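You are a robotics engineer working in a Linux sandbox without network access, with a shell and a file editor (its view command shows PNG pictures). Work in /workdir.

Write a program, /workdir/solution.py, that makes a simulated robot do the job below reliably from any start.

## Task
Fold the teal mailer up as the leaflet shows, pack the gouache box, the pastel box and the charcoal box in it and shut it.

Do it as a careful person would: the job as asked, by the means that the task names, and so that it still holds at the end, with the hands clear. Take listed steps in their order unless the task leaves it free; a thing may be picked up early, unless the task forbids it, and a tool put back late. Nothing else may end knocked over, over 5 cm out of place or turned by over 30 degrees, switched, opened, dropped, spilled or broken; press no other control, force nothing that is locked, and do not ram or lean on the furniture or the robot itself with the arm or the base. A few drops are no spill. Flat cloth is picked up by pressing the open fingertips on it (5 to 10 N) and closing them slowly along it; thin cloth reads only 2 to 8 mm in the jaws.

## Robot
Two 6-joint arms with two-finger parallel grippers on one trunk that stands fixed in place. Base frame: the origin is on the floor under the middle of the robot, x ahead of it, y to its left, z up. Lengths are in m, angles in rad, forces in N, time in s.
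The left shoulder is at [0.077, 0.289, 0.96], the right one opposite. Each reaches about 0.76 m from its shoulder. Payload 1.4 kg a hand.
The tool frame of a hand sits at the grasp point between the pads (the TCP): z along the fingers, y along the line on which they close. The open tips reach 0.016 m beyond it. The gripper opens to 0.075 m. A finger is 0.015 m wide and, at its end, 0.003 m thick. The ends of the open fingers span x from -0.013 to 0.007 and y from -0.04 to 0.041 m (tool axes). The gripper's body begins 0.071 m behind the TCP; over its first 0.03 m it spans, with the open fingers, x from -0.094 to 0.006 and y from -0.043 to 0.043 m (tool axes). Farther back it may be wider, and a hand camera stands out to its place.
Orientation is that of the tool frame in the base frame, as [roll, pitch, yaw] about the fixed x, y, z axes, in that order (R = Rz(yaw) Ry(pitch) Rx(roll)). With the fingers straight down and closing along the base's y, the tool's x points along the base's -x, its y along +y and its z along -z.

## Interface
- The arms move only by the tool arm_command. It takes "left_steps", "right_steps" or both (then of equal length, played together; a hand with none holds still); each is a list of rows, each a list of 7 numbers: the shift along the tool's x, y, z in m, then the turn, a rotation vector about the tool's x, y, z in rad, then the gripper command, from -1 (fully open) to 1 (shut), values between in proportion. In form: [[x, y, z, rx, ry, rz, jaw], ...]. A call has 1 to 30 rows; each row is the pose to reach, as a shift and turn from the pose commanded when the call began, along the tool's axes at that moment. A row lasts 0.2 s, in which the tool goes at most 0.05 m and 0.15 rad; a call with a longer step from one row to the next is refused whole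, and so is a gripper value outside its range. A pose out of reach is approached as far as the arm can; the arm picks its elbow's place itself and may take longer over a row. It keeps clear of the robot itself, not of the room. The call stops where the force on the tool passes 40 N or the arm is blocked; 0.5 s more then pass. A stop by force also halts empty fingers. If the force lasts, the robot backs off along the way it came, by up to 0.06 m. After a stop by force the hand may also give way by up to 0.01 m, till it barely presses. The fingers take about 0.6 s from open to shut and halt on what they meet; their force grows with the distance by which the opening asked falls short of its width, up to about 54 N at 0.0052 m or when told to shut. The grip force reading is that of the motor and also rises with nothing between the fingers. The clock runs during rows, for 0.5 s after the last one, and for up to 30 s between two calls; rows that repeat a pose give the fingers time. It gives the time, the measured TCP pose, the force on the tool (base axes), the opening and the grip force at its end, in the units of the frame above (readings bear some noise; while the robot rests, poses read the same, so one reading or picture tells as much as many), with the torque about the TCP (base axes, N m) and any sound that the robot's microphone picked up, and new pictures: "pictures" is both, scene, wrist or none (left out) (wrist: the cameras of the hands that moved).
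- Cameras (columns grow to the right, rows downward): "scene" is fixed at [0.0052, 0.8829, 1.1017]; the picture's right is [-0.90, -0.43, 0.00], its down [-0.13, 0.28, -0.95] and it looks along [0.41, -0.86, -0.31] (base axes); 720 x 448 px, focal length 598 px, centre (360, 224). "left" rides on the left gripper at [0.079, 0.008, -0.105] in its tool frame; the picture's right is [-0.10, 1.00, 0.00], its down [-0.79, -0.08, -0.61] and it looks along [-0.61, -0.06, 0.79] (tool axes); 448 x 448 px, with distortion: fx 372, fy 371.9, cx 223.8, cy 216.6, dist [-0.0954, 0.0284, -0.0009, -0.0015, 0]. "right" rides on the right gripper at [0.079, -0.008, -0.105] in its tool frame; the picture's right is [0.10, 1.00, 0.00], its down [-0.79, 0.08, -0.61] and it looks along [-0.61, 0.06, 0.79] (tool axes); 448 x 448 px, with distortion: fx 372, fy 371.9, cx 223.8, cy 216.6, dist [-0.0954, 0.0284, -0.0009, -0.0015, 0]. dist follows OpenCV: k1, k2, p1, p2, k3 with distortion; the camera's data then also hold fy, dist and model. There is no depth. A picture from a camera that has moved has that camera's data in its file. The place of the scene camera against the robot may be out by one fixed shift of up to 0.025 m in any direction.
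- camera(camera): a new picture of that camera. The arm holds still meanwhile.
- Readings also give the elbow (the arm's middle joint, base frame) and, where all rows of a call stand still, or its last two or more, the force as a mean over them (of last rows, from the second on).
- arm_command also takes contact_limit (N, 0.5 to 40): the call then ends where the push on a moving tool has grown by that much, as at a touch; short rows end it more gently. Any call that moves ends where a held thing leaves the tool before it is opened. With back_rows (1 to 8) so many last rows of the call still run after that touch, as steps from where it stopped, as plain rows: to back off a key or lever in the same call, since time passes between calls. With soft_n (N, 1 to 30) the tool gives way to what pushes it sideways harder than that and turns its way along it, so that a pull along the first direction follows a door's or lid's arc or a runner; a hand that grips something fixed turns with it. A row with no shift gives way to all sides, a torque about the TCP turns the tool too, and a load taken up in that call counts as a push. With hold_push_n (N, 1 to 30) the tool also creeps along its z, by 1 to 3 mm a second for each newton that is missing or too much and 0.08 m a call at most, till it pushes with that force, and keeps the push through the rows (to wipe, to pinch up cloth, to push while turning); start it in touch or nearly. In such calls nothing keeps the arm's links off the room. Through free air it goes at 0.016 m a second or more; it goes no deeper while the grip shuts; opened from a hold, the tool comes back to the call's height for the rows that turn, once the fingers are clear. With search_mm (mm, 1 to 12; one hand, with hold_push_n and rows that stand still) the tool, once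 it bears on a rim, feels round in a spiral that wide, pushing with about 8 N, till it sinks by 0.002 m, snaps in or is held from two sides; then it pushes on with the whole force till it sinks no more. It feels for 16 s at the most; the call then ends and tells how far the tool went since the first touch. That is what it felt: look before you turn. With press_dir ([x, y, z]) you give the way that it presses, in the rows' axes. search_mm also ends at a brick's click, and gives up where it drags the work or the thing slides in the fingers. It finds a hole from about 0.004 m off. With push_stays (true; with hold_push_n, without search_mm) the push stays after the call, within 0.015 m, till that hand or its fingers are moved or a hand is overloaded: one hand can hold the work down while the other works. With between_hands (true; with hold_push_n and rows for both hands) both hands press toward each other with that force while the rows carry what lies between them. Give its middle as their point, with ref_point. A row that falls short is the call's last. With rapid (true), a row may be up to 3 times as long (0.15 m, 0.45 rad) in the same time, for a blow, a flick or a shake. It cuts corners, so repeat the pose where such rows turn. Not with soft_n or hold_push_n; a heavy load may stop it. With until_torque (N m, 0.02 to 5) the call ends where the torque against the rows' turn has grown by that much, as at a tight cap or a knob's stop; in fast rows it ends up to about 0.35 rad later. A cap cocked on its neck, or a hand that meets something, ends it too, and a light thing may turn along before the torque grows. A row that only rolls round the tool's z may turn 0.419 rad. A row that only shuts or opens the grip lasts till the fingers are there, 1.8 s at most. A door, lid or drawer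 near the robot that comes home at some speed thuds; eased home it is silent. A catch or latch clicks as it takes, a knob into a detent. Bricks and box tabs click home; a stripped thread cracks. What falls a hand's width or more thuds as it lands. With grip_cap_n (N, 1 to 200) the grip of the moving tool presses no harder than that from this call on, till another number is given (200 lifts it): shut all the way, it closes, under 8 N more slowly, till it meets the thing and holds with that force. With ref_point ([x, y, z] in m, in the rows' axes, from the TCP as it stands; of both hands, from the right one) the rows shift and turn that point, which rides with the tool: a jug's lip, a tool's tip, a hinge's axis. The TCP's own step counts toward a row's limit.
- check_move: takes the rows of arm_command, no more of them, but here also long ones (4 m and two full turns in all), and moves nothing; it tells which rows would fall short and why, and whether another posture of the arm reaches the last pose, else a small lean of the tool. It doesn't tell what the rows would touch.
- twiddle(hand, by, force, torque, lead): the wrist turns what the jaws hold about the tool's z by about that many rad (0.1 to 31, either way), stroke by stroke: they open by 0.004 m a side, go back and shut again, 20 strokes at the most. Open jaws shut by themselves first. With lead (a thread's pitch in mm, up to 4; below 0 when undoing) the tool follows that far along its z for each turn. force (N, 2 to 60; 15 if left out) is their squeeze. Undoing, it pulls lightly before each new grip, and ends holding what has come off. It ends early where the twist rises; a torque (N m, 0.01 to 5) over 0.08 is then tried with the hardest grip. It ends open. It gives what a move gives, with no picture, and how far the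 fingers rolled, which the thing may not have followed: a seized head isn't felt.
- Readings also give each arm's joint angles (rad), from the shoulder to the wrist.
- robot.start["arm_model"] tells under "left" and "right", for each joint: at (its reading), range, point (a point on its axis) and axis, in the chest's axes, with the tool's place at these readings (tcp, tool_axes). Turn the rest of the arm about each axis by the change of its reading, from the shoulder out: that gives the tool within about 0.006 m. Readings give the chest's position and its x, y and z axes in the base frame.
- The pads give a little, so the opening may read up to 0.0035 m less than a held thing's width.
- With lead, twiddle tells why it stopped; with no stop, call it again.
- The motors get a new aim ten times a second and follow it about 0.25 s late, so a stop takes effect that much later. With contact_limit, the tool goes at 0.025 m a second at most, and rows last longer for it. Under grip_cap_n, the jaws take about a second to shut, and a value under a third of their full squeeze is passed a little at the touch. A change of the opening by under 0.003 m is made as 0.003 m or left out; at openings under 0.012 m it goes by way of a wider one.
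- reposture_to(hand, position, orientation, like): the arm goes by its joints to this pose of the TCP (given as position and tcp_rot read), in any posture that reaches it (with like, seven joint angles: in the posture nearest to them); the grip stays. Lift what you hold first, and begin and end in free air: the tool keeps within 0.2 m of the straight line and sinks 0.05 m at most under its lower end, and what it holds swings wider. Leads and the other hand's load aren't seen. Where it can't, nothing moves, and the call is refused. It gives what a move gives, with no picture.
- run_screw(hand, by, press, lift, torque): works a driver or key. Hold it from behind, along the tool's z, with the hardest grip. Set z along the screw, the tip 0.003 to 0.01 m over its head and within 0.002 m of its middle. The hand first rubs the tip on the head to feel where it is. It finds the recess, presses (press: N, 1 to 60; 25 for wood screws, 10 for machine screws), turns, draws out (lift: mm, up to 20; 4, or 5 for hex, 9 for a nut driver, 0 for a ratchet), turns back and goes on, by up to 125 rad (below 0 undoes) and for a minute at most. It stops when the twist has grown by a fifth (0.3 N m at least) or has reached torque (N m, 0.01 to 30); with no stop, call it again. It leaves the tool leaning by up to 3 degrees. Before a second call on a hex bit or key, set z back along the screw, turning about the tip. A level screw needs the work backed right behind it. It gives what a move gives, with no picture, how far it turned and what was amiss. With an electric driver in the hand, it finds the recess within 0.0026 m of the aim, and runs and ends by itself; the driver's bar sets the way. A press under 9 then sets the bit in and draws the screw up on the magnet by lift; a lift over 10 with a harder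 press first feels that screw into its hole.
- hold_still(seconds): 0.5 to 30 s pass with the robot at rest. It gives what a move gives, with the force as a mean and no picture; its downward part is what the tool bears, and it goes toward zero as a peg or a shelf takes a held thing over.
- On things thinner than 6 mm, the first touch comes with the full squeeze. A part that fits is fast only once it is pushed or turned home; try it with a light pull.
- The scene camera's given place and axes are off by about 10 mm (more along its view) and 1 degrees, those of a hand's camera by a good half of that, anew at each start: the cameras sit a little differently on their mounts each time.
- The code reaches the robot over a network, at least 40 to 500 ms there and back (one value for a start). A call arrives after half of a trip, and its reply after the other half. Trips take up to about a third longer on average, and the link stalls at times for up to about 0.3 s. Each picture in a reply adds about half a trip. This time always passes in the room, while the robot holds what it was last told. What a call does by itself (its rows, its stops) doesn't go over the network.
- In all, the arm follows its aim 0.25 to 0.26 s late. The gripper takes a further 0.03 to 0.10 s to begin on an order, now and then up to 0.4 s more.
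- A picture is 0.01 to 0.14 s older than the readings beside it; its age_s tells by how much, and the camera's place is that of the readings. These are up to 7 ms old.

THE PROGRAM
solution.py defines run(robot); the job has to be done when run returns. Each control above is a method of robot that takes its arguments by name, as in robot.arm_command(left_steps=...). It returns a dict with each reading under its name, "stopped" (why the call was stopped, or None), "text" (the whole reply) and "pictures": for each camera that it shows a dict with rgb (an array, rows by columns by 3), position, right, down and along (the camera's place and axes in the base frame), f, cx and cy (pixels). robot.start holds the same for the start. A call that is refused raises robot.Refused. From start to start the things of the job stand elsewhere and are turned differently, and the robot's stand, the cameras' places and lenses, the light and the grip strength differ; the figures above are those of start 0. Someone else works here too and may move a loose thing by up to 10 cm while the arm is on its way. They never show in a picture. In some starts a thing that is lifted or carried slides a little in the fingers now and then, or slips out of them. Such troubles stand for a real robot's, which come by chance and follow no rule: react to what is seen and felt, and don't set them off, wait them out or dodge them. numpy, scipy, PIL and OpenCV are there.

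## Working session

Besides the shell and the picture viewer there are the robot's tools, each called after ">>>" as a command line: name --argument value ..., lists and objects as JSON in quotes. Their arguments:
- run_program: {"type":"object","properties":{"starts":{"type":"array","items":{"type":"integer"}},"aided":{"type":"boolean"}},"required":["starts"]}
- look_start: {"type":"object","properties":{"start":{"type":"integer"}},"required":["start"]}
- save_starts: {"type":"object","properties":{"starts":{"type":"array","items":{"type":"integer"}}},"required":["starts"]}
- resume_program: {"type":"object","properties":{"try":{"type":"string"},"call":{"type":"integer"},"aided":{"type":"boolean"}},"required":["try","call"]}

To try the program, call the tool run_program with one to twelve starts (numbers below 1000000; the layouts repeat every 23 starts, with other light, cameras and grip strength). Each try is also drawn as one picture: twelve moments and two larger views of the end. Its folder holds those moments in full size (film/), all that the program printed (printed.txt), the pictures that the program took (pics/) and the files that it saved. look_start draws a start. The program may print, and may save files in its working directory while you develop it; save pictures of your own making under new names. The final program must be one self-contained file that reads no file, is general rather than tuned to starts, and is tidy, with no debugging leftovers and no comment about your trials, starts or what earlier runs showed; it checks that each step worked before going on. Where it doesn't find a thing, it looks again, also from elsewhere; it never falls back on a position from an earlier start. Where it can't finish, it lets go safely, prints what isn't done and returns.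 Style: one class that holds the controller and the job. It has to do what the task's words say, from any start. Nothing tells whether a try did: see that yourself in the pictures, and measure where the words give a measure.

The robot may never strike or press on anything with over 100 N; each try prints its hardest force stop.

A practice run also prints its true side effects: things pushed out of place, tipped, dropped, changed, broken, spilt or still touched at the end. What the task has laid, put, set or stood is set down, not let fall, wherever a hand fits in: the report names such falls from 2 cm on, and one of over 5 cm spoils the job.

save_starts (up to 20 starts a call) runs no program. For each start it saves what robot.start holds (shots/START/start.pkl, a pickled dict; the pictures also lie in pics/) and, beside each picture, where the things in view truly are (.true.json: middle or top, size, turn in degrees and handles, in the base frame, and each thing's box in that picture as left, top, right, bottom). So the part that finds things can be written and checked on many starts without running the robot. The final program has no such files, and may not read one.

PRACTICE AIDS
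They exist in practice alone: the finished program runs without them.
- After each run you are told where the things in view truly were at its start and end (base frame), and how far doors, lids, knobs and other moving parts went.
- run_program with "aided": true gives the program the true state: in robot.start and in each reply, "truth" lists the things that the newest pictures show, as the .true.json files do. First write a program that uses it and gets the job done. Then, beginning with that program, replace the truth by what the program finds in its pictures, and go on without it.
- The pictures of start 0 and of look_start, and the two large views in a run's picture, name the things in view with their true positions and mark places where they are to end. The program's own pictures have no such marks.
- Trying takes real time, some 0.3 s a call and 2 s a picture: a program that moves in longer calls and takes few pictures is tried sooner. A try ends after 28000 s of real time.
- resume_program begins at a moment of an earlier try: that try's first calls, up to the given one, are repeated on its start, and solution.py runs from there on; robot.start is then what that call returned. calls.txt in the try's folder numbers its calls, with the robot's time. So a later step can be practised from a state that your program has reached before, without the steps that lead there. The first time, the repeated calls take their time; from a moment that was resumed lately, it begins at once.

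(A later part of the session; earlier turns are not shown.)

View /workdir/view/a.png

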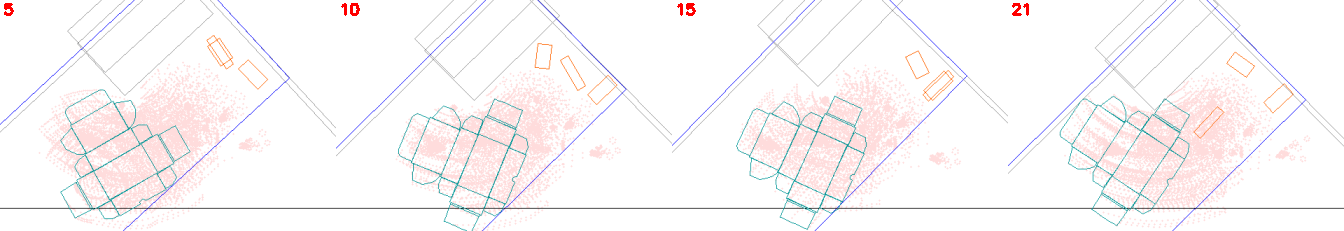

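```bash
cd /workdir && wc -l fin/*.py dev/devtail.py && cat fin/64_boxes.py
```

```text
    79 fin/00_head.py
   171 fin/10_arm.py
   134 fin/20_card.py
   122 fin/30_view.py
    74 fin/32_things.py
   228 fin/40_keys.py
    74 fin/42_push.py
    83 fin/50_state.py
   187 fin/52_move.py
    67 fin/54_see.py
    63 fin/55_fit.py
    60 fin/55_search.py
    69 fin/56_survey.py
    92 fin/57_room.py
    74 fin/58_look.py
    51 fin/60_plan.py
    75 fin/62_shift.py
   259 fin/64_boxes.py
   241 fin/70_fold.py
   109 fin/80_job.py
   126 dev/devtail.py
  2438 total
    # ------------------------------------------------------------ handling the boxes

    @staticmethod
    def mailer_points(angles, places):
        """Points all over the mailer, at each of some places."""
        grid = np.stack(np.meshgrid(np.arange(-0.24, 0.25, 0.02), np.arange(-0.13, 0.31, 0.02), [CARD / 2]), -1).reshape(-1, 3)
        points = [grid[panel_gap(name, grid) < 0] @ R.T + t for name, (R, t) in panel_frames(angles).items()]
        origins, axes = placed(places)
        return (origins[:, None] + np.vstack([rim(angles), *points]) @ transposed(axes)).reshape(-1, 3)

    def busy_points(self):
        """Points all over the part of the table that the mailer and the hands are going to sweep."""
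        walls, pushes = self.places["walls"], self.plan_pushes(self.places["walls"])
        points = [self.mailer_points({}, np.vstack([self.x[PLACE], walls, *(push[3] for push in pushes)])),
                  self.mailer_points(WALLS_UP, self.plan_carry("left", HOLDS["front wall"][0], WALLS_UP, walls, self.places["right ears"]))]
        points += [self.mailer_points(stage.shape, self.places[name][None]) for name, stage in STAGES.items()]
        points += [push[2] + (dx, dy, 0) for push in pushes for dx in (-0.015, 0.015) for dy in (-0.015, 0.015)]
        for name, stage in STAGES.items():
            for hand, keys in (pair for move in stage.moves for pair in move.items()):
                for k in keys:
                    balls = body_balls(hand, joints_at(hand, moved(k, *placed(self.places[name])))[0], k.width)
                    low = balls[:, 2] - BODY_RADII < TABLE_Z + 0.08
                    points += [balls[low] + BODY_RADII[low, None] * (Rz(a)[:, 0] - UP) * 0.8 for a in range(6)]
        return np.vstack(points)

    def is_inside(self, name):
        """Whether a box lies between the mailer's walls."""
        (origin, axes), (middle, box_axes) = self.mailer(), placed(self.boxes[name])
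        outline = (middle + box_outline(name) @ box_axes.T - origin) @ axes
        return self.angle("left outer") > 45 and (np.abs(outline[:, :2]) < (0.097, 0.064)).all()

    def level_of(self, name):
        """How high a box lies, in mm: on another box, in the mailer, on the flat blank or on the table."""
        if name in self.beneath:
            return self.level_of(self.beneath[name]) + BOXES[self.beneath[name]][0][2]
        if self.is_inside(name):
            return self.fill()
        origin, axes = self.mailer()
        gap = min(panel_gap(panel, (placed(self.boxes[name])[0] - origin) @ axes) for panel in PANELS)
        return CARD / MM * (gap < 0.01 and self.angle("front") < 45)

    def fill(self):
        return CARD / MM + sum(BOXES[name][0][2] for name in self.packed)

    def block_of(self, name):
        return box_block(name, self.boxes[name], self.level_of(name))

    def room_for_grasp(self, name, k, over_others=False):
        """The least room that the right arm has at keys on a box, beside the mailer and the other boxes too."""
        balls, room = self.room_for_arm("right", k)
        room = np.minimum(room, self.room_for_arm("right", shifted(k, 0, 0, HOVER))[1])
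        room = np.minimum(room, (balls[..., 52:, 2] - BODY_RADII[52:]).min(-1) - TABLE_Z)
        origin, axes = self.mailer()
        for panel, (R, t) in panel_frames(self.x[ANGLES]).items():
            if self.angle("front") > 45:
                room = np.minimum(room, (panel_gap(panel, ((balls - origin) @ axes - t) @ R) - BODY_RADII).min(-1))
        for other in self.boxes:
            if other != name and not (over_others and np.linalg.norm((self.block_of(other).centre - k.tip)[..., :2], axis=-1).max() < 0.04):
                room = np.minimum(room, (block_gap(self.block_of(other), balls) - BODY_RADII).min(-1) + 0.004)
        return room

    def plan_grasps(self, name, upright):
        """The best way to take a box for each lean of the hand: its merit, the grasp, and the hand's turn from the box."""
        (length, width, _), ways = BOXES[name][0], []
        for lean in (15, 5, 25) if upright else (15, 0, 27, 37, 47):
            options = []
            for roll, along in [(0, 0)] if upright else [(r, a * length) for r in (0, -12, 12) for a in (0, -0.25, 0.25)]:
                for grasp in (Grasp(lean, roll, along, 75), Grasp(lean, roll, along, width + 16)):
                    awkward = abs(lean - 15) / 10 + abs(roll) / 4 + abs(along) / 12 + (grasp.opening < 75) * 3
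                    for flip in (0, math.pi):
                        k = box_key(self.boxes[name] + flip * UP, self.level_of(name), grasp)
                        room = self.room_for_grasp(name, k, name in self.beneath) / MM
                        if room > 5:
                            options.append((min(room, 18) - awkward, grasp, flip))
            ways += sorted(options)[-1:]
        return ways

    def free_places(self, name):
        """Where a box could lie: sets of places, each with its level and the box beneath it or None."""
        grid, others = table_grid(0.015).reshape(-1, 3), [other for other in self.boxes if other != name]
        distance, bearing = from_base("right", grid)
        near = (self.on_table(grid) > 0.03) & (self.room_for(grid[:, None]) > 0.03) & (distance < 0.68)
        places = np.vstack([np.c_[grid[near, :2], (bearing[near] + twist) * DEG] for twist in range(-90, 91, 22)])
        origins, axes = placed(places)
        outlines = origins[:, None] + box_outline(name) @ transposed(axes)
        room = np.minimum(self.on_table(outlines).min(1), self.room_for(outlines))
        room = np.minimum(room, leeway(name, places, swept(self.mailer_points(self.x[ANGLES], self.x[None, PLACE]))) - 0.012)
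        for other in others:
            room = np.minimum(room, block_gap(self.block_of(other), outlines + 0.008 * UP).min(1) - 0.012)
        return [(places[room > 0.007], 0, None)] + [
            (self.boxes[other] + np.outer((0, math.pi), UP), self.level_of(other) + BOXES[other][0][2], other)
            for other in others if other not in self.beneath.values()]

    def plan_parking(self, name, busy, need):
        """How best to put a box out of the way: grasp, turn, key, place and the box beneath; `need` values a handy place."""
        ways, options = self.plan_grasps(name, False), []
        for places, level, other in self.free_places(name):
            clear = leeway(name, places, busy, level)
            if other:
                clear = np.minimum(clear, leeway(other, self.boxes[other][None], busy, self.level_of(other)))
            places, clear = places[clear > LEEWAY], clear[clear > LEEWAY]
            if len(places):
                handy = self.room_for_grasp(name, box_key(places, level, Grasp(22, 0, 0, BOXES[name][0][1] + 16)), other) > 0.008
                score = (np.minimum(clear, 0.025) + 0.15 * clear - 0.005 * place_distance(places, self.boxes[name])) / MM
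                for merit, grasp, flip in ways:
                    room = self.room_for_grasp(name, box_key(places, level, grasp), other) / MM
                    scores = np.where(room > 7, score + np.minimum(room, 18) + need * handy + merit / 2 - 12 * bool(other), -99)
                    place = places[scores.argmax()]
                    options.append((scores.max(), grasp, flip, box_key(place, level, grasp, True), place, other))
        best = max(options, key=lambda option: option[0], default=(-99,))
        return best[1:] if best[0] > -99 else None

    def sight_box(self, name, view, reach):
        """Looks for a box in a picture, near where it is thought to be."""
        score, place = self.see_box(view, name, self.boxes[name][:2], reach, self.level_of(name) * MM)
        if score > BOX_LIKENESS:
            self.boxes[name] = place
        return score > BOX_LIKENESS

    def locate_box(self, name):
        """Looks at a box from close by; if it is not there, round about; and then all over the table."""
        self.park("left")
        for reach, distances in ((0.04, (0.17, 0.25)), (0.12, (0.24, 0.32)), (0.15, (0.3, 0.42)), (0.15, (0.3, 0.42))):
            options = self.viewpoints("right", self.block_of(name).centre, 20, distances) if name in self.boxes else []
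            if options:
                self.travel("right", min(options, key=lambda k: (k.R @ SIGHT)[2] + self.random.uniform(0, reach * 2)))
                if self.sight_box(name, self.snap("right"), reach):
                    return
        self.boxes.pop(name, None)
        self.beneath.pop(name, None)
        self.note_boxes(self.survey(("right",)))
        if name not in self.boxes:
            raise RuntimeError(f"the {name} box is not to be seen")

    def note_boxes(self, views):
        """Finds the boxes whose places are not known."""
        sightings = self.find_boxes(views, [name for name in BOXES if name not in self.boxes and name not in self.packed])
        for score, name, place in sorted(((s, name, p) for name in sightings for s, p in sightings[name]), key=lambda s: -s[0]):
            apart = all(np.linalg.norm((place - other)[:2]) > 0.03 for other in self.boxes.values())
            if score > BOX_LIKENESS and name not in self.boxes and apart:
                self.boxes[name] = place

    def draw_near(self, name):
        """Draws a box that cannot be grasped toward the arm with a fingertip, by one end, so that it turns too."""
        (origin, axes), (length, width, _) = placed(self.boxes[name]), BOXES[name][0]
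        radial, options = Rz(from_base("right", origin)[1] * DEG)[:, 0], []
        spots = [(a * length, s * width / 2, (0, s, 0)) for a in (-0.3, 0, 0.3) for s in (-1, 1)]
        for along, across, normal in spots + [(s * length / 2, 0, (s, 0, 0)) for s in (-1, 1)]:
            arm, outward = axes @ (along, across, 0) * MM, axes @ normal
            tips = origin + arm + np.outer((0.022, -0.04), outward) + (self.level_of(name) + 5) * MM * UP
            aligning = np.cross(arm, -outward)[2] * np.cross(axes[:, 0], radial)[2] * (axes[:, 0] @ radial)
            for twist in (0, -70, 70):
                room = self.room_for_grasp(name, pusher("right", twist, tips)).min()
                options.append((outward @ radial + 40 * aligning + 10 * min(room, 0.02) - 9 * (room < 0.003), twist, tips))
        score, twist, tips = max(options, key=lambda option: option[0])
        if score < -5:
            raise RuntimeError(f"the {name} box is out of reach")
        start, end = (pusher("right", twist, tip) for tip in tips)
        self.travel("right", shifted(start, 0, 0, 45))
        self.move("right", start, speed=0.06, exact=True)
        self.move("right", end, speed=0.04)
        self.move("right", shifted(end, 0, 0, 45))
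        self.boxes[name] = self.boxes[name] + (tips[1] - tips[0]) / 2

    def has_box(self, name):
        return abs(self.width("right") / MM - BOXES[name][0][1]) < 5

    def pick_up(self, name, grasp, flip):
        """Checks from above that a box still lies there, and closes the fingers on it; gives the key of that."""
        before, level = self.boxes[name], self.level_of(name)
        above = shifted(box_key(before + flip * UP, level, grasp), 0, 0, HOVER)
        back = shifted(above, *(25 * above.R[:, 0] + 15 * UP))
        self.travel("right", back if self.room_for_arm("right", back)[1] > 0.008 else above)
        if self.sight_box(name, self.snap("right"), 0.11) and np.linalg.norm((before - self.boxes[name])[:2]) > 0.02:
            raise RuntimeError(f"the {name} box has been moved")
        if abs(wrap(2 * (self.boxes[name] - before)[2])) > 0.4:
            raise RuntimeError(f"the {name} box has been turned")
        flip += math.pi * (abs(wrap((self.boxes[name] - before)[2])) > 2)
        k = box_key(self.boxes[name] + flip * UP, level, grasp)
        self.move("right", shifted(k, 0, 0, 22), exact=True)
        self.move("right", k, speed=0.05)
        self.move("right", k._replace(grip=True), hold=9, grip_cap_n=25)
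        if not self.has_box(name):
            raise RuntimeError(f"the {name} box is not in the fingers")
        return k._replace(grip=True)

    def set_down(self, name, k, hover):
        """Lowers a held box to a key, and lets go when it rests at the right height."""
        self.move("right", shifted(k, 0, 0, 10), speed=0.08, exact=True)
        self.move("right", pressing(shifted(k, 0, 0, -1), 3), speed=0.03, hold=1)
        if not self.has_box(name) or self.where("right").tip[2] > k.tip[2] + 0.012:
            self.move("right", shifted(k, 0, 0, hover))
            raise RuntimeError(f"the {name} box does not come to rest")
        wide = opened(k, BOXES[name][0][1] + 10)
        self.move("right", wide, hold=2, grip_cap_n=200)
        self.move("right", shifted(wide, 0, 0, hover))

    def move_box(self, name, grasp, flip, goal, hover):
        """Takes a box and sets it down at a key; if that fails, it goes back to where it was."""
        k = self.pick_up(name, grasp, flip)
        load = (self.block_of(name).centre + 0.8 * box_outline(name) @ Rz(self.boxes[name][2]).T - k.tip) @ k.R + TIP
        load, place, beneath = np.c_[load, np.full(len(load), 0.012)], self.boxes.pop(name), self.beneath.pop(name, None)
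        try:
            self.move("right", shifted(k, 0, 0, HOVER), speed=0.08)
            self.travel("right", shifted(goal, 0, 0, hover), load)
            if hover > HOVER:
                self.glance("right")
            self.set_down(name, goal, hover)
        except RuntimeError:
            if self.has_box(name):
                self.travel("right", shifted(k, 0, 0, HOVER), load)
                self.set_down(name, k, HOVER)
                self.beneath.update({name: beneath} if beneath else {})
            self.boxes[name] = np.r_[self.where("right").tip[:2], place[2]]
            raise

    def put_aside(self, name, busy, need):
        plan = self.plan_parking(name, busy, need)
        if plan is None:
            return self.draw_near(name)
        grasp, flip, goal, place, other = plan
        self.move_box(name, grasp, flip, goal, HOVER)
        self.boxes[name] = place
        if other:
            self.beneath[name] = other

    def leeway_of(self, name, busy):
        return leeway(name, self.boxes[name][None], busy, self.level_of(name))[0]

    def in_the_way(self, busy):
        """The boxes that lie where the work is to be done, the farthest from the right arm first."""
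        names = [name for name in self.boxes if name not in self.beneath.values() and self.handled.count(name) < 4
                 and self.leeway_of(name, busy) < LEEWAY * (0.5 if name in self.handled else 2)]
        return sorted(names, key=lambda name: (self.handled.count(name), -from_base("right", self.boxes[name])[0]))

    def clear_box(self, name, busy):
        self.handled.append(name)
        self.locate_box(name)
        if name in self.in_the_way(busy):
            self.put_aside(name, busy, 8)
            self.locate_box(name)

    def pack(self, name):
        """Puts a box into the mailer, or else does what has to be done before that."""
        busy, due = swept(self.mailer_points(self.x[ANGLES], self.x[None, PLACE])), name
        while name in self.beneath.values():
            name = next(upper for upper, lower in self.beneath.items() if lower == name)
        self.locate_box(name)
        if name == due and self.is_inside(name):
            del self.boxes[name]
        else:
            ways = self.plan_grasps(name, True) if name == due else []
            if not ways:
                return self.put_aside(name, busy, 40)
            _, grasp, flip = max(ways)
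            goal, = self.at("right", in_tray(self.fill() + 5, grasp.opening, grasp.lean))
            self.move_box(name, grasp, flip, goal, 100 - self.fill())
        self.packed.append(name)
```

```bash
cd /workdir && cat fin/80_job.py && cat dev/devtail.py && cat dev/f2.py && cat mk2 && cat tools/pl2.py
```

```text
    # ------------------------------------------------------------ the job

    def withdraw(self):
        """Lets go of whatever is held, and takes both hands clear."""
        for hand in HANDS:
            try:
                self.let_go(hand)
                k = self.where(hand)
                if k.tip[2] < TABLE_Z + 0.1:
                    self.move(hand, k._replace(grip=False, width=min(k.width + 0.01, OPENING)), hold=1, grip_cap_n=200)
                    self.move(hand, shifted(self.aim[hand], *(30 * UP - 40 * k.R[:, 2])), speed=0.06)
            except RuntimeError:
                continue
        for hand in HANDS:
            try:
                self.park(hand)
            except RuntimeError:
                continue

    def until(self, what, done, step, tries=4):
        """Repeats a step till its result is seen."""
        if what in self.finished:
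            return
        for _ in range(tries):
            if done():
                break
            try:
                step()
            except RuntimeError as trouble:
                print(f"{what}: {trouble}")
                self.withdraw()
                self.doubt(0.01, 4, 5)
                self.look("right")
        if not done():
            raise RuntimeError(f"{what}: it does not come right")
        self.finished.append(what)

    def clear_table(self):
        if "clearing" in self.finished:
            return
        busy = swept(self.busy_points())
        try:
            self.until("clearing", lambda: not self.in_the_way(busy), lambda: self.clear_box(self.in_the_way(busy)[0], busy), 12)
        except RuntimeError:
            self.finished.append("clearing")
        self.parked = [self.block_of(name) for name in self.boxes if self.leeway_of(name, busy) > 0.004]

    def work_on_walls(self):
        if not self.has_room("walls") and self.angle("front") > 60:
            self.get_ready("walls", "right", "front wall")
            self.let_go("left")
            return
        pushes = [] if self.has_room("walls") else self.plan_pushes(self.places["walls"])
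        if pushes:
            self.push(*pushes[0])
        elif self.angle("front") < EDGE_UP:
            self.pinch_up("front")
        elif self.angle("tuck") + 4 * self.angle("back") < EDGE_UP:
            self.pinch_up("tuck")
        else:
            self.raise_walls()

    def side_stands(self, side):
        return self.angle(f"{side} outer") > 78

    def work_on_side(self, side):
        if side == "left":
            self.get_ready("left side", "left", "side wall")
        elif self.holds.get("left") != "back ear":
            self.get_ready("right side", "left", "front wall")
            self.take_hold("right", "back ear")
        self.let_go(side)
        if self.angle("lid") > -10 and side == "right":
            return self.lean_lid()
        if not self.side_stands(side):
            self.fold_side(side)
        elif not self.locked[side]:
            self.wipe_again(side)
        if self.side_stands(side):
            self.press_side(side)

    def work_on_packing(self, name):
        if not self.has_room("packing"):
            self.get_ready("packing", "left", "side wall")
        if self.holds:
            for hand in HANDS:
                self.let_go(hand)
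            self.park("left")
            self.look("right")
        self.parked = []
        self.pack(name)

    def do(self):
        self.clear_table()
        self.until("front and back walls", lambda: self.angle("front") > 70 and self.angle("back") > 55, self.work_on_walls, 24)
        for side in HANDS[::-1]:
            self.until(f"{side} ears", lambda: min(self.angle(f"{side} {end} ear") for end in ("front", "back")) > EAR_IN,
                       lambda: self.fold_ears(side))
        for side in HANDS[::-1]:
            self.until(f"{side} side wall", lambda: self.side_stands(side) and self.locked[side], lambda: self.work_on_side(side), 8)
            self.fixed.update({f"{side} {name}": 90 for name in (*SIDE_WALL, "front ear", "back ear")})
        for name in BOXES:
            self.until(f"{name} box", lambda: name in self.packed, lambda: self.work_on_packing(name), 8)
        for side in HANDS:
            self.until(f"{side} wing", lambda: self.angle(f"{side} wing") > 84, lambda: self.fold_wing(side))
        self.until("tuck", lambda: self.angle("tuck") > 50 and self.angle("lid") > -12, self.fold_tuck)
        self.until("lid", lambda: self.angle("lid") > 80, self.shut)
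        self.withdraw()


# ======================================================== development only
import pickle, traceback, sys, glob, time
np.set_printoptions(precision=3, suppress=True, linewidth=200)
TRUE_NAME = {n: (n + ' wall' if n.split()[-1] in ('front', 'back', 'outer', 'inner') else n.replace('top', 'wall top')) for n in CREASES}
TRUE_NAME.update({'tuck': 'tuck flap', 'left wing': 'left lid wing', 'right wing': 'right lid wing'})
SHORT = {n: ''.join(w[0] for w in n.split()) if ' ' in n else n[0].upper() for n in CREASES}
def plain(v):
    if isinstance(v, (Key, Block)): return ('@' + type(v).__name__, *v)
    if isinstance(v, dict): return {k: plain(x) for k, x in v.items()}
    if isinstance(v, list): return [plain(x) for x in v]
    return v
def fancy(v):
    if isinstance(v, tuple) and v and isinstance(v[0], str) and v[0][0] == '@': return globals()[v[0][1:]](*v[1:])
    if isinstance(v, dict): return {k: fancy(x) for k, x in v.items()}
    if isinstance(v, list): return [fancy(x) for x in v]
    return v
def print(*a): DEV.say('!!', *a)
class Dev(MailerJob):
    TRUST = False
    def __init__(self, robot):
        global DEV
        DEV = self
        self.calls, self.truth, self.fresh, self.log, self.looks, self.marks, self.t0, self.gauge, self.shown, self.seenat = 0, {}, [], [], [], {}, time.time(), None, {}, {}
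        self.out = open('log.txt', 'w')
        super().__init__(robot); self.note(robot.start)
    def say(self, *a): self.out.write(' '.join(map(str, a)) + '\n'); self.out.flush()
    def note(self, r):
        self.fresh = [t['name'].replace('teal mailer ', '') for t in r.get('truth', [])]
        for n, t in zip(self.fresh, r.get('truth', [])):
            if n in self.truth and n.split()[-1] in ('box', 'mailer') and math.dist(t['centre'], self.truth[n]['centre']) > .02 and n.split()[0] not in getattr(self, 'step', '') and not (n == 'teal mailer' and getattr(self, 'step', '')[:4] in ('push', 'carr')): self.say('   JUMP', n, self.calls, np.round(np.subtract(t['centre'], self.truth[n]['centre']) / MM))
        self.truth.update(zip(self.fresh, r.get('truth', []))); self.seenat.update({n: self.calls for n in self.fresh})
        if r.get('heard'): self.say('   heard', r['heard'], self.calls)
        if r.get('stopped'): self.say('   stop', self.calls, r['stopped'][11:].split(';')[0][:90])
    def call(self, control, **kw):
        r = super().call(control, **kw); self.calls += 1; self.note(r); return r
    def snap(self, hand):
        v = super().snap(hand); pic = dict(self.reply['pictures'][hand]); pic['rgb'] = cv2.imencode('.png', np.asarray(pic['rgb']))[1]
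        self.log.append(dict(call=self.calls, hand=hand, picture=pic, p=v.p, R=v.R, opening=v.opening, other=v.other_arm)); v.n = len(self.log) - 1
        return v
    def true_place(self, name='teal mailer'):
        t = self.truth[name]; p = np.array([*t['centre'][:2], t['yaw'] * DEG])
        if self.gauge is None: return p
        a, b = self.gauge; q = b + Rz(b[2] - a[2]) @ (p - a)
        return np.r_[q[:2], wrap(q[2] + 1.) - 1.]
    def true_angles(self):
        return {n: self.truth[TRUE_NAME[n]]['now'] for n in CREASES if TRUE_NAME[n] in self.truth}
    def get_bearings(self):
        super().get_bearings()
        if self.truth:
            self.gauge = (self.true_place(), self.x[PLACE].copy())
            self.say('boxes', {n: ((p - self.true_place(n + ' box'))[:2] / MM).round() for n, p in self.boxes.items() if n + ' box' in self.truth})
    def look(self, hand, least=2):
        n0, x0, P0, c0 = len(self.log), self.x.copy(), self.P.copy(), self.calls
        super().look(hand, least); f = lambda v: ','.join(f'{x:.0f}' for x in v)
        s = f'   look {len(self.looks)} {hand[0]}{len(self.log) - n0} m{self.ratio:.2f} c{self.cover:.2f} @{f(self.x[PLACE] / (MM, MM, DEG))}'
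        entry = dict(views=list(range(n0, len(self.log))), x0=x0, P0=P0, x=self.x.copy(), P=self.P.astype(np.float32), step=getattr(self, 'step', ''))
        if self.truth:
            self.call('camera', camera='scene'); p, A = self.true_place(), self.true_angles(); t = self.truth['teal mailer']
            entry.update(place=p, angles=A, stale=[n for n in A if self.seenat[TRUE_NAME[n]] <= c0], tilt=t['tilt'])
            d = self.x[PLACE] - p; s += f' err {f((d[0] / MM, d[1] / MM, wrap(d[2]) / DEG))}' + (f' tilt{t["tilt"]}' if t['tilt'] else '')
            for n, a in A.items():
                if abs(a - self.shown.get(n, 0)) > 2.5 or abs(a - self.angle(n)) > 4:
                    s += f' {SHORT[n]}={a:.0f}' + ('?' if n in entry['stale'] else '') + (f'({self.angle(n):.0f})' if abs(a - self.angle(n)) > 2 else ''); self.shown[n] = a
            bad = np.linalg.norm(d[:2]) > .006 or abs(wrap(d[2])) > 3 * DEG or any(abs(a - self.angle(n)) > 10 for n, a in A.items() if n not in entry['stale'] and n.split()[-1] not in ('top', 'inner'))
            if bad: s += ' BAD'
            if self.TRUST is True or (self.TRUST and bad):
                self.x[ARM['left']], self.x[ARM['right']] = x0[ARM['left']], x0[ARM['right']]; self.P = P0.copy()
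                self.assume(PLACE, p, (.001, .001, .005)); self.assume(np.arange(POSE.start + 2, POSE.start + 5), 0, 1e-4)
                self.expect({n: a for n, a in A.items() if n not in entry['stale']}, 1)
                self.expect({n: x0[ANGLE[n]] / DEG for n in entry['stale']}, 3)
        else:
            for n in CREASES:
                if abs(self.angle(n) - self.shown.get(n, 0)) > 3: s += f' {SHORT[n]}={self.angle(n):.0f}'; self.shown[n] = self.angle(n)
        self.looks.append(entry); self.say(s)
    def evidence(self, views, found):
        r = super().evidence(views, found); self.ratio, self.cover, self.nexp = *r, len(found.expected); return r
    def glance(self, hand):
        try: super().glance(hand)
        finally: self.say(f'   glance #{len(self.log) - 1} n{self.nexp} m{self.ratio:.2f} c{self.cover:.2f}')
    def sight_box(self, name, view, reach):
        ok = super().sight_box(name, view, reach); e = ''
        if ok and name + ' box' in self.fresh: d = self.boxes[name] - self.true_place(name + ' box'); e = f'err {d[0] / MM:.0f},{d[1] / MM:.0f},{wrap(2 * d[2]) / 2 / DEG:.0f}'
        self.say(f'   {name} #{view.n} s{self.last_score:.2f}', e); return ok
    def see_box(self, *a, **kw):
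        r = super().see_box(*a, **kw); self.last_score = r[0]; return r
    def until(self, what, done, step, tries=4):
        def marked():
            self.mark(); step()
        return super().until(what, done, marked, tries)
    def mark(self):
        d = {k: v for k, v in self.__dict__.items() if k not in ('robot', 'log', 'looks', 'marks', 'out', 't0', 'reply', 'last_view')}
        d['reply'] = {k: v for k, v in self.reply.items() if k != 'pictures'}
        d['last_view'] = {h: SimpleNamespace(**{k: x for k, x in vars(v).items() if k not in ('rgb', 'light', 'tint', 'teal', 'hidden')}) for h, v in self.last_view.items()}
        self.marks[self.calls] = pickle.dumps(plain(d)); self.say(f'#{self.calls}')
    def restore(self, run, call):
        L = pickle.load(open(glob.glob(f'/workdir/runs/{run}')[0] + '/log.pkl', 'rb')); self.__dict__.update(fancy(pickle.loads(L['marks'][call])))
    def tips(self, tag, *hands):
        o, Q = self.mailer(); f = lambda v: ','.join(f'{x:.0f}' for x in v); s = f'      {tag} #{self.calls}'
        for h in hands:
            k = self.where(h); s += f' {h[0]}:{f((k.tip - o) @ Q / MM)} lag {f((self.aim[h].tip - k.tip) @ Q / MM)} w{k.width / MM:.1f}'
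        if self.truth:
            self.call('camera', camera='scene'); d = self.true_place() - self.x[PLACE]; s += f' | {f(d @ Q / (MM, MM, DEG))} t{self.truth["teal mailer"]["tilt"]}'
            for n, a in self.true_angles().items():
                if abs(a - self.shown.get(n, 0)) > 2: s += f' {SHORT[n]}={a:.0f}'; self.shown[n] = a
        self.say(s)
    VERBOSE = False
    def move(self, hand, *keys, **kw):
        self.depth = getattr(self, 'depth', 0) + 1
        try: super().move(hand, *keys, **kw)
        finally: self.depth -= 1
        if self.VERBOSE and not self.depth: self.tips('', hand)
    def save(self):
        pickle.dump(dict(views=self.log, looks=self.looks, marks=self.marks, x=self.x, P=self.P, truth=self.truth), open('log.pkl', 'wb'))
def traced(name):
    inner = getattr(Dev, name)
    def outer(self, *a, **kw):
        self.step = name + ' ' + ' '.join(str(x) for x in a if isinstance(x, (str, bool, int))); self.say(' ', self.step); return inner(self, *a, **kw)
    setattr(Dev, name, outer)
for _n in 'push carry pinch_up raise_walls take_hold fold_ears lean_lid fold_side wipe_again press_side fold_wing fold_tuck shut move_box draw_near survey'.split(): traced(_n)
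def run(robot):
    c = Dev(robot)
    try: exp(c)
    except Exception: c.say(traceback.format_exc()[-900:])
    if c.truth: c.say('END', ' '.join(f'{SHORT[n]}={a:.0f}' for n, a in c.true_angles().items()))
    c.say('calls', c.calls, 'robot time', c.reply['time'], 'real', round(time.time() - c.t0), 'done:', c.finished[-1:]); c.save()
def exp(c):
    c.TRUST = 'rescue'; c.get_bearings(); c.do()
#!/bin/bash
# ./mk2 dev/fN.py : final sources + dev tail + experiment
cd /workdir; cat fin/[0-8]*.py dev/devtail.py "$@" > solution.py; python3 -m py_compile solution.py
import sys; sys.path.insert(0,'tools'); from top2 import *
ims=[]
for n in map(int,sys.argv[1:]) if sys.argv[1:] else LAY:
    c=roomjob(n); t0=time.time(); c.boxes=dict(c.found); s=''
    c.places={name: c.best_place(*list(STAGES)[n:n + (3 if 0 < n < 8 else 1)]) for n, name in enumerate(STAGES)}
    B=c.busy_points(); busy=swept(B)
    def put(name,busy,need):
        p=c.plan_parking(name,busy,need); W=c.plan_grasps(name,False)
        if not p: c.boxes[name]=c.boxes[name]+np.array((-.03,-.01,.3))*(not W); return f' {name[:3]} DRAW{[w[1].lean for w in W]}'
        g,flip,k,place,o=p; c.boxes[name]=place; c.beneath.pop(name,None)
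        if o: c.beneath[name]=o
        return f' {name[:3]} {g.lean}>{c.leeway_of(name,busy)*1000:.0f}{(o or "")[:3]} d{from_base("right",place)[0]:.2f}'
    for _ in range(9):
        w=c.in_the_way(busy)
        if not w: break
        c.handled.append(w[0]); s+=put(w[0],busy,8)
    keep=dict(c.boxes); c.boxes={k:box_block(k,p) for k,p in c.boxes.items()}; ims.append(top(c,[c.x[PLACE]],B[B[:,2]<.775][::3])); c.boxes=keep
    c.x[PLACE]=c.places['packing']; c.expect(TRAY,1); busy=swept(c.mailer_points(c.x[ANGLES],c.x[None,PLACE])); s+=' |'
    for due in BOXES:
        for _ in range(5):
            name=due
            while name in c.beneath.values(): name=next(u for u,l in c.beneath.items() if l==name)
            if name==due and c.plan_grasps(name,True): del c.boxes[name]; c.beneath.pop(name,None); s+=' P'; break
            s+=put(name,busy,40)
    print(n,s,f'{time.time()-t0:.0f}s')
sheet(ims,4,.7,labels=sys.argv[1:] or LAY)
```

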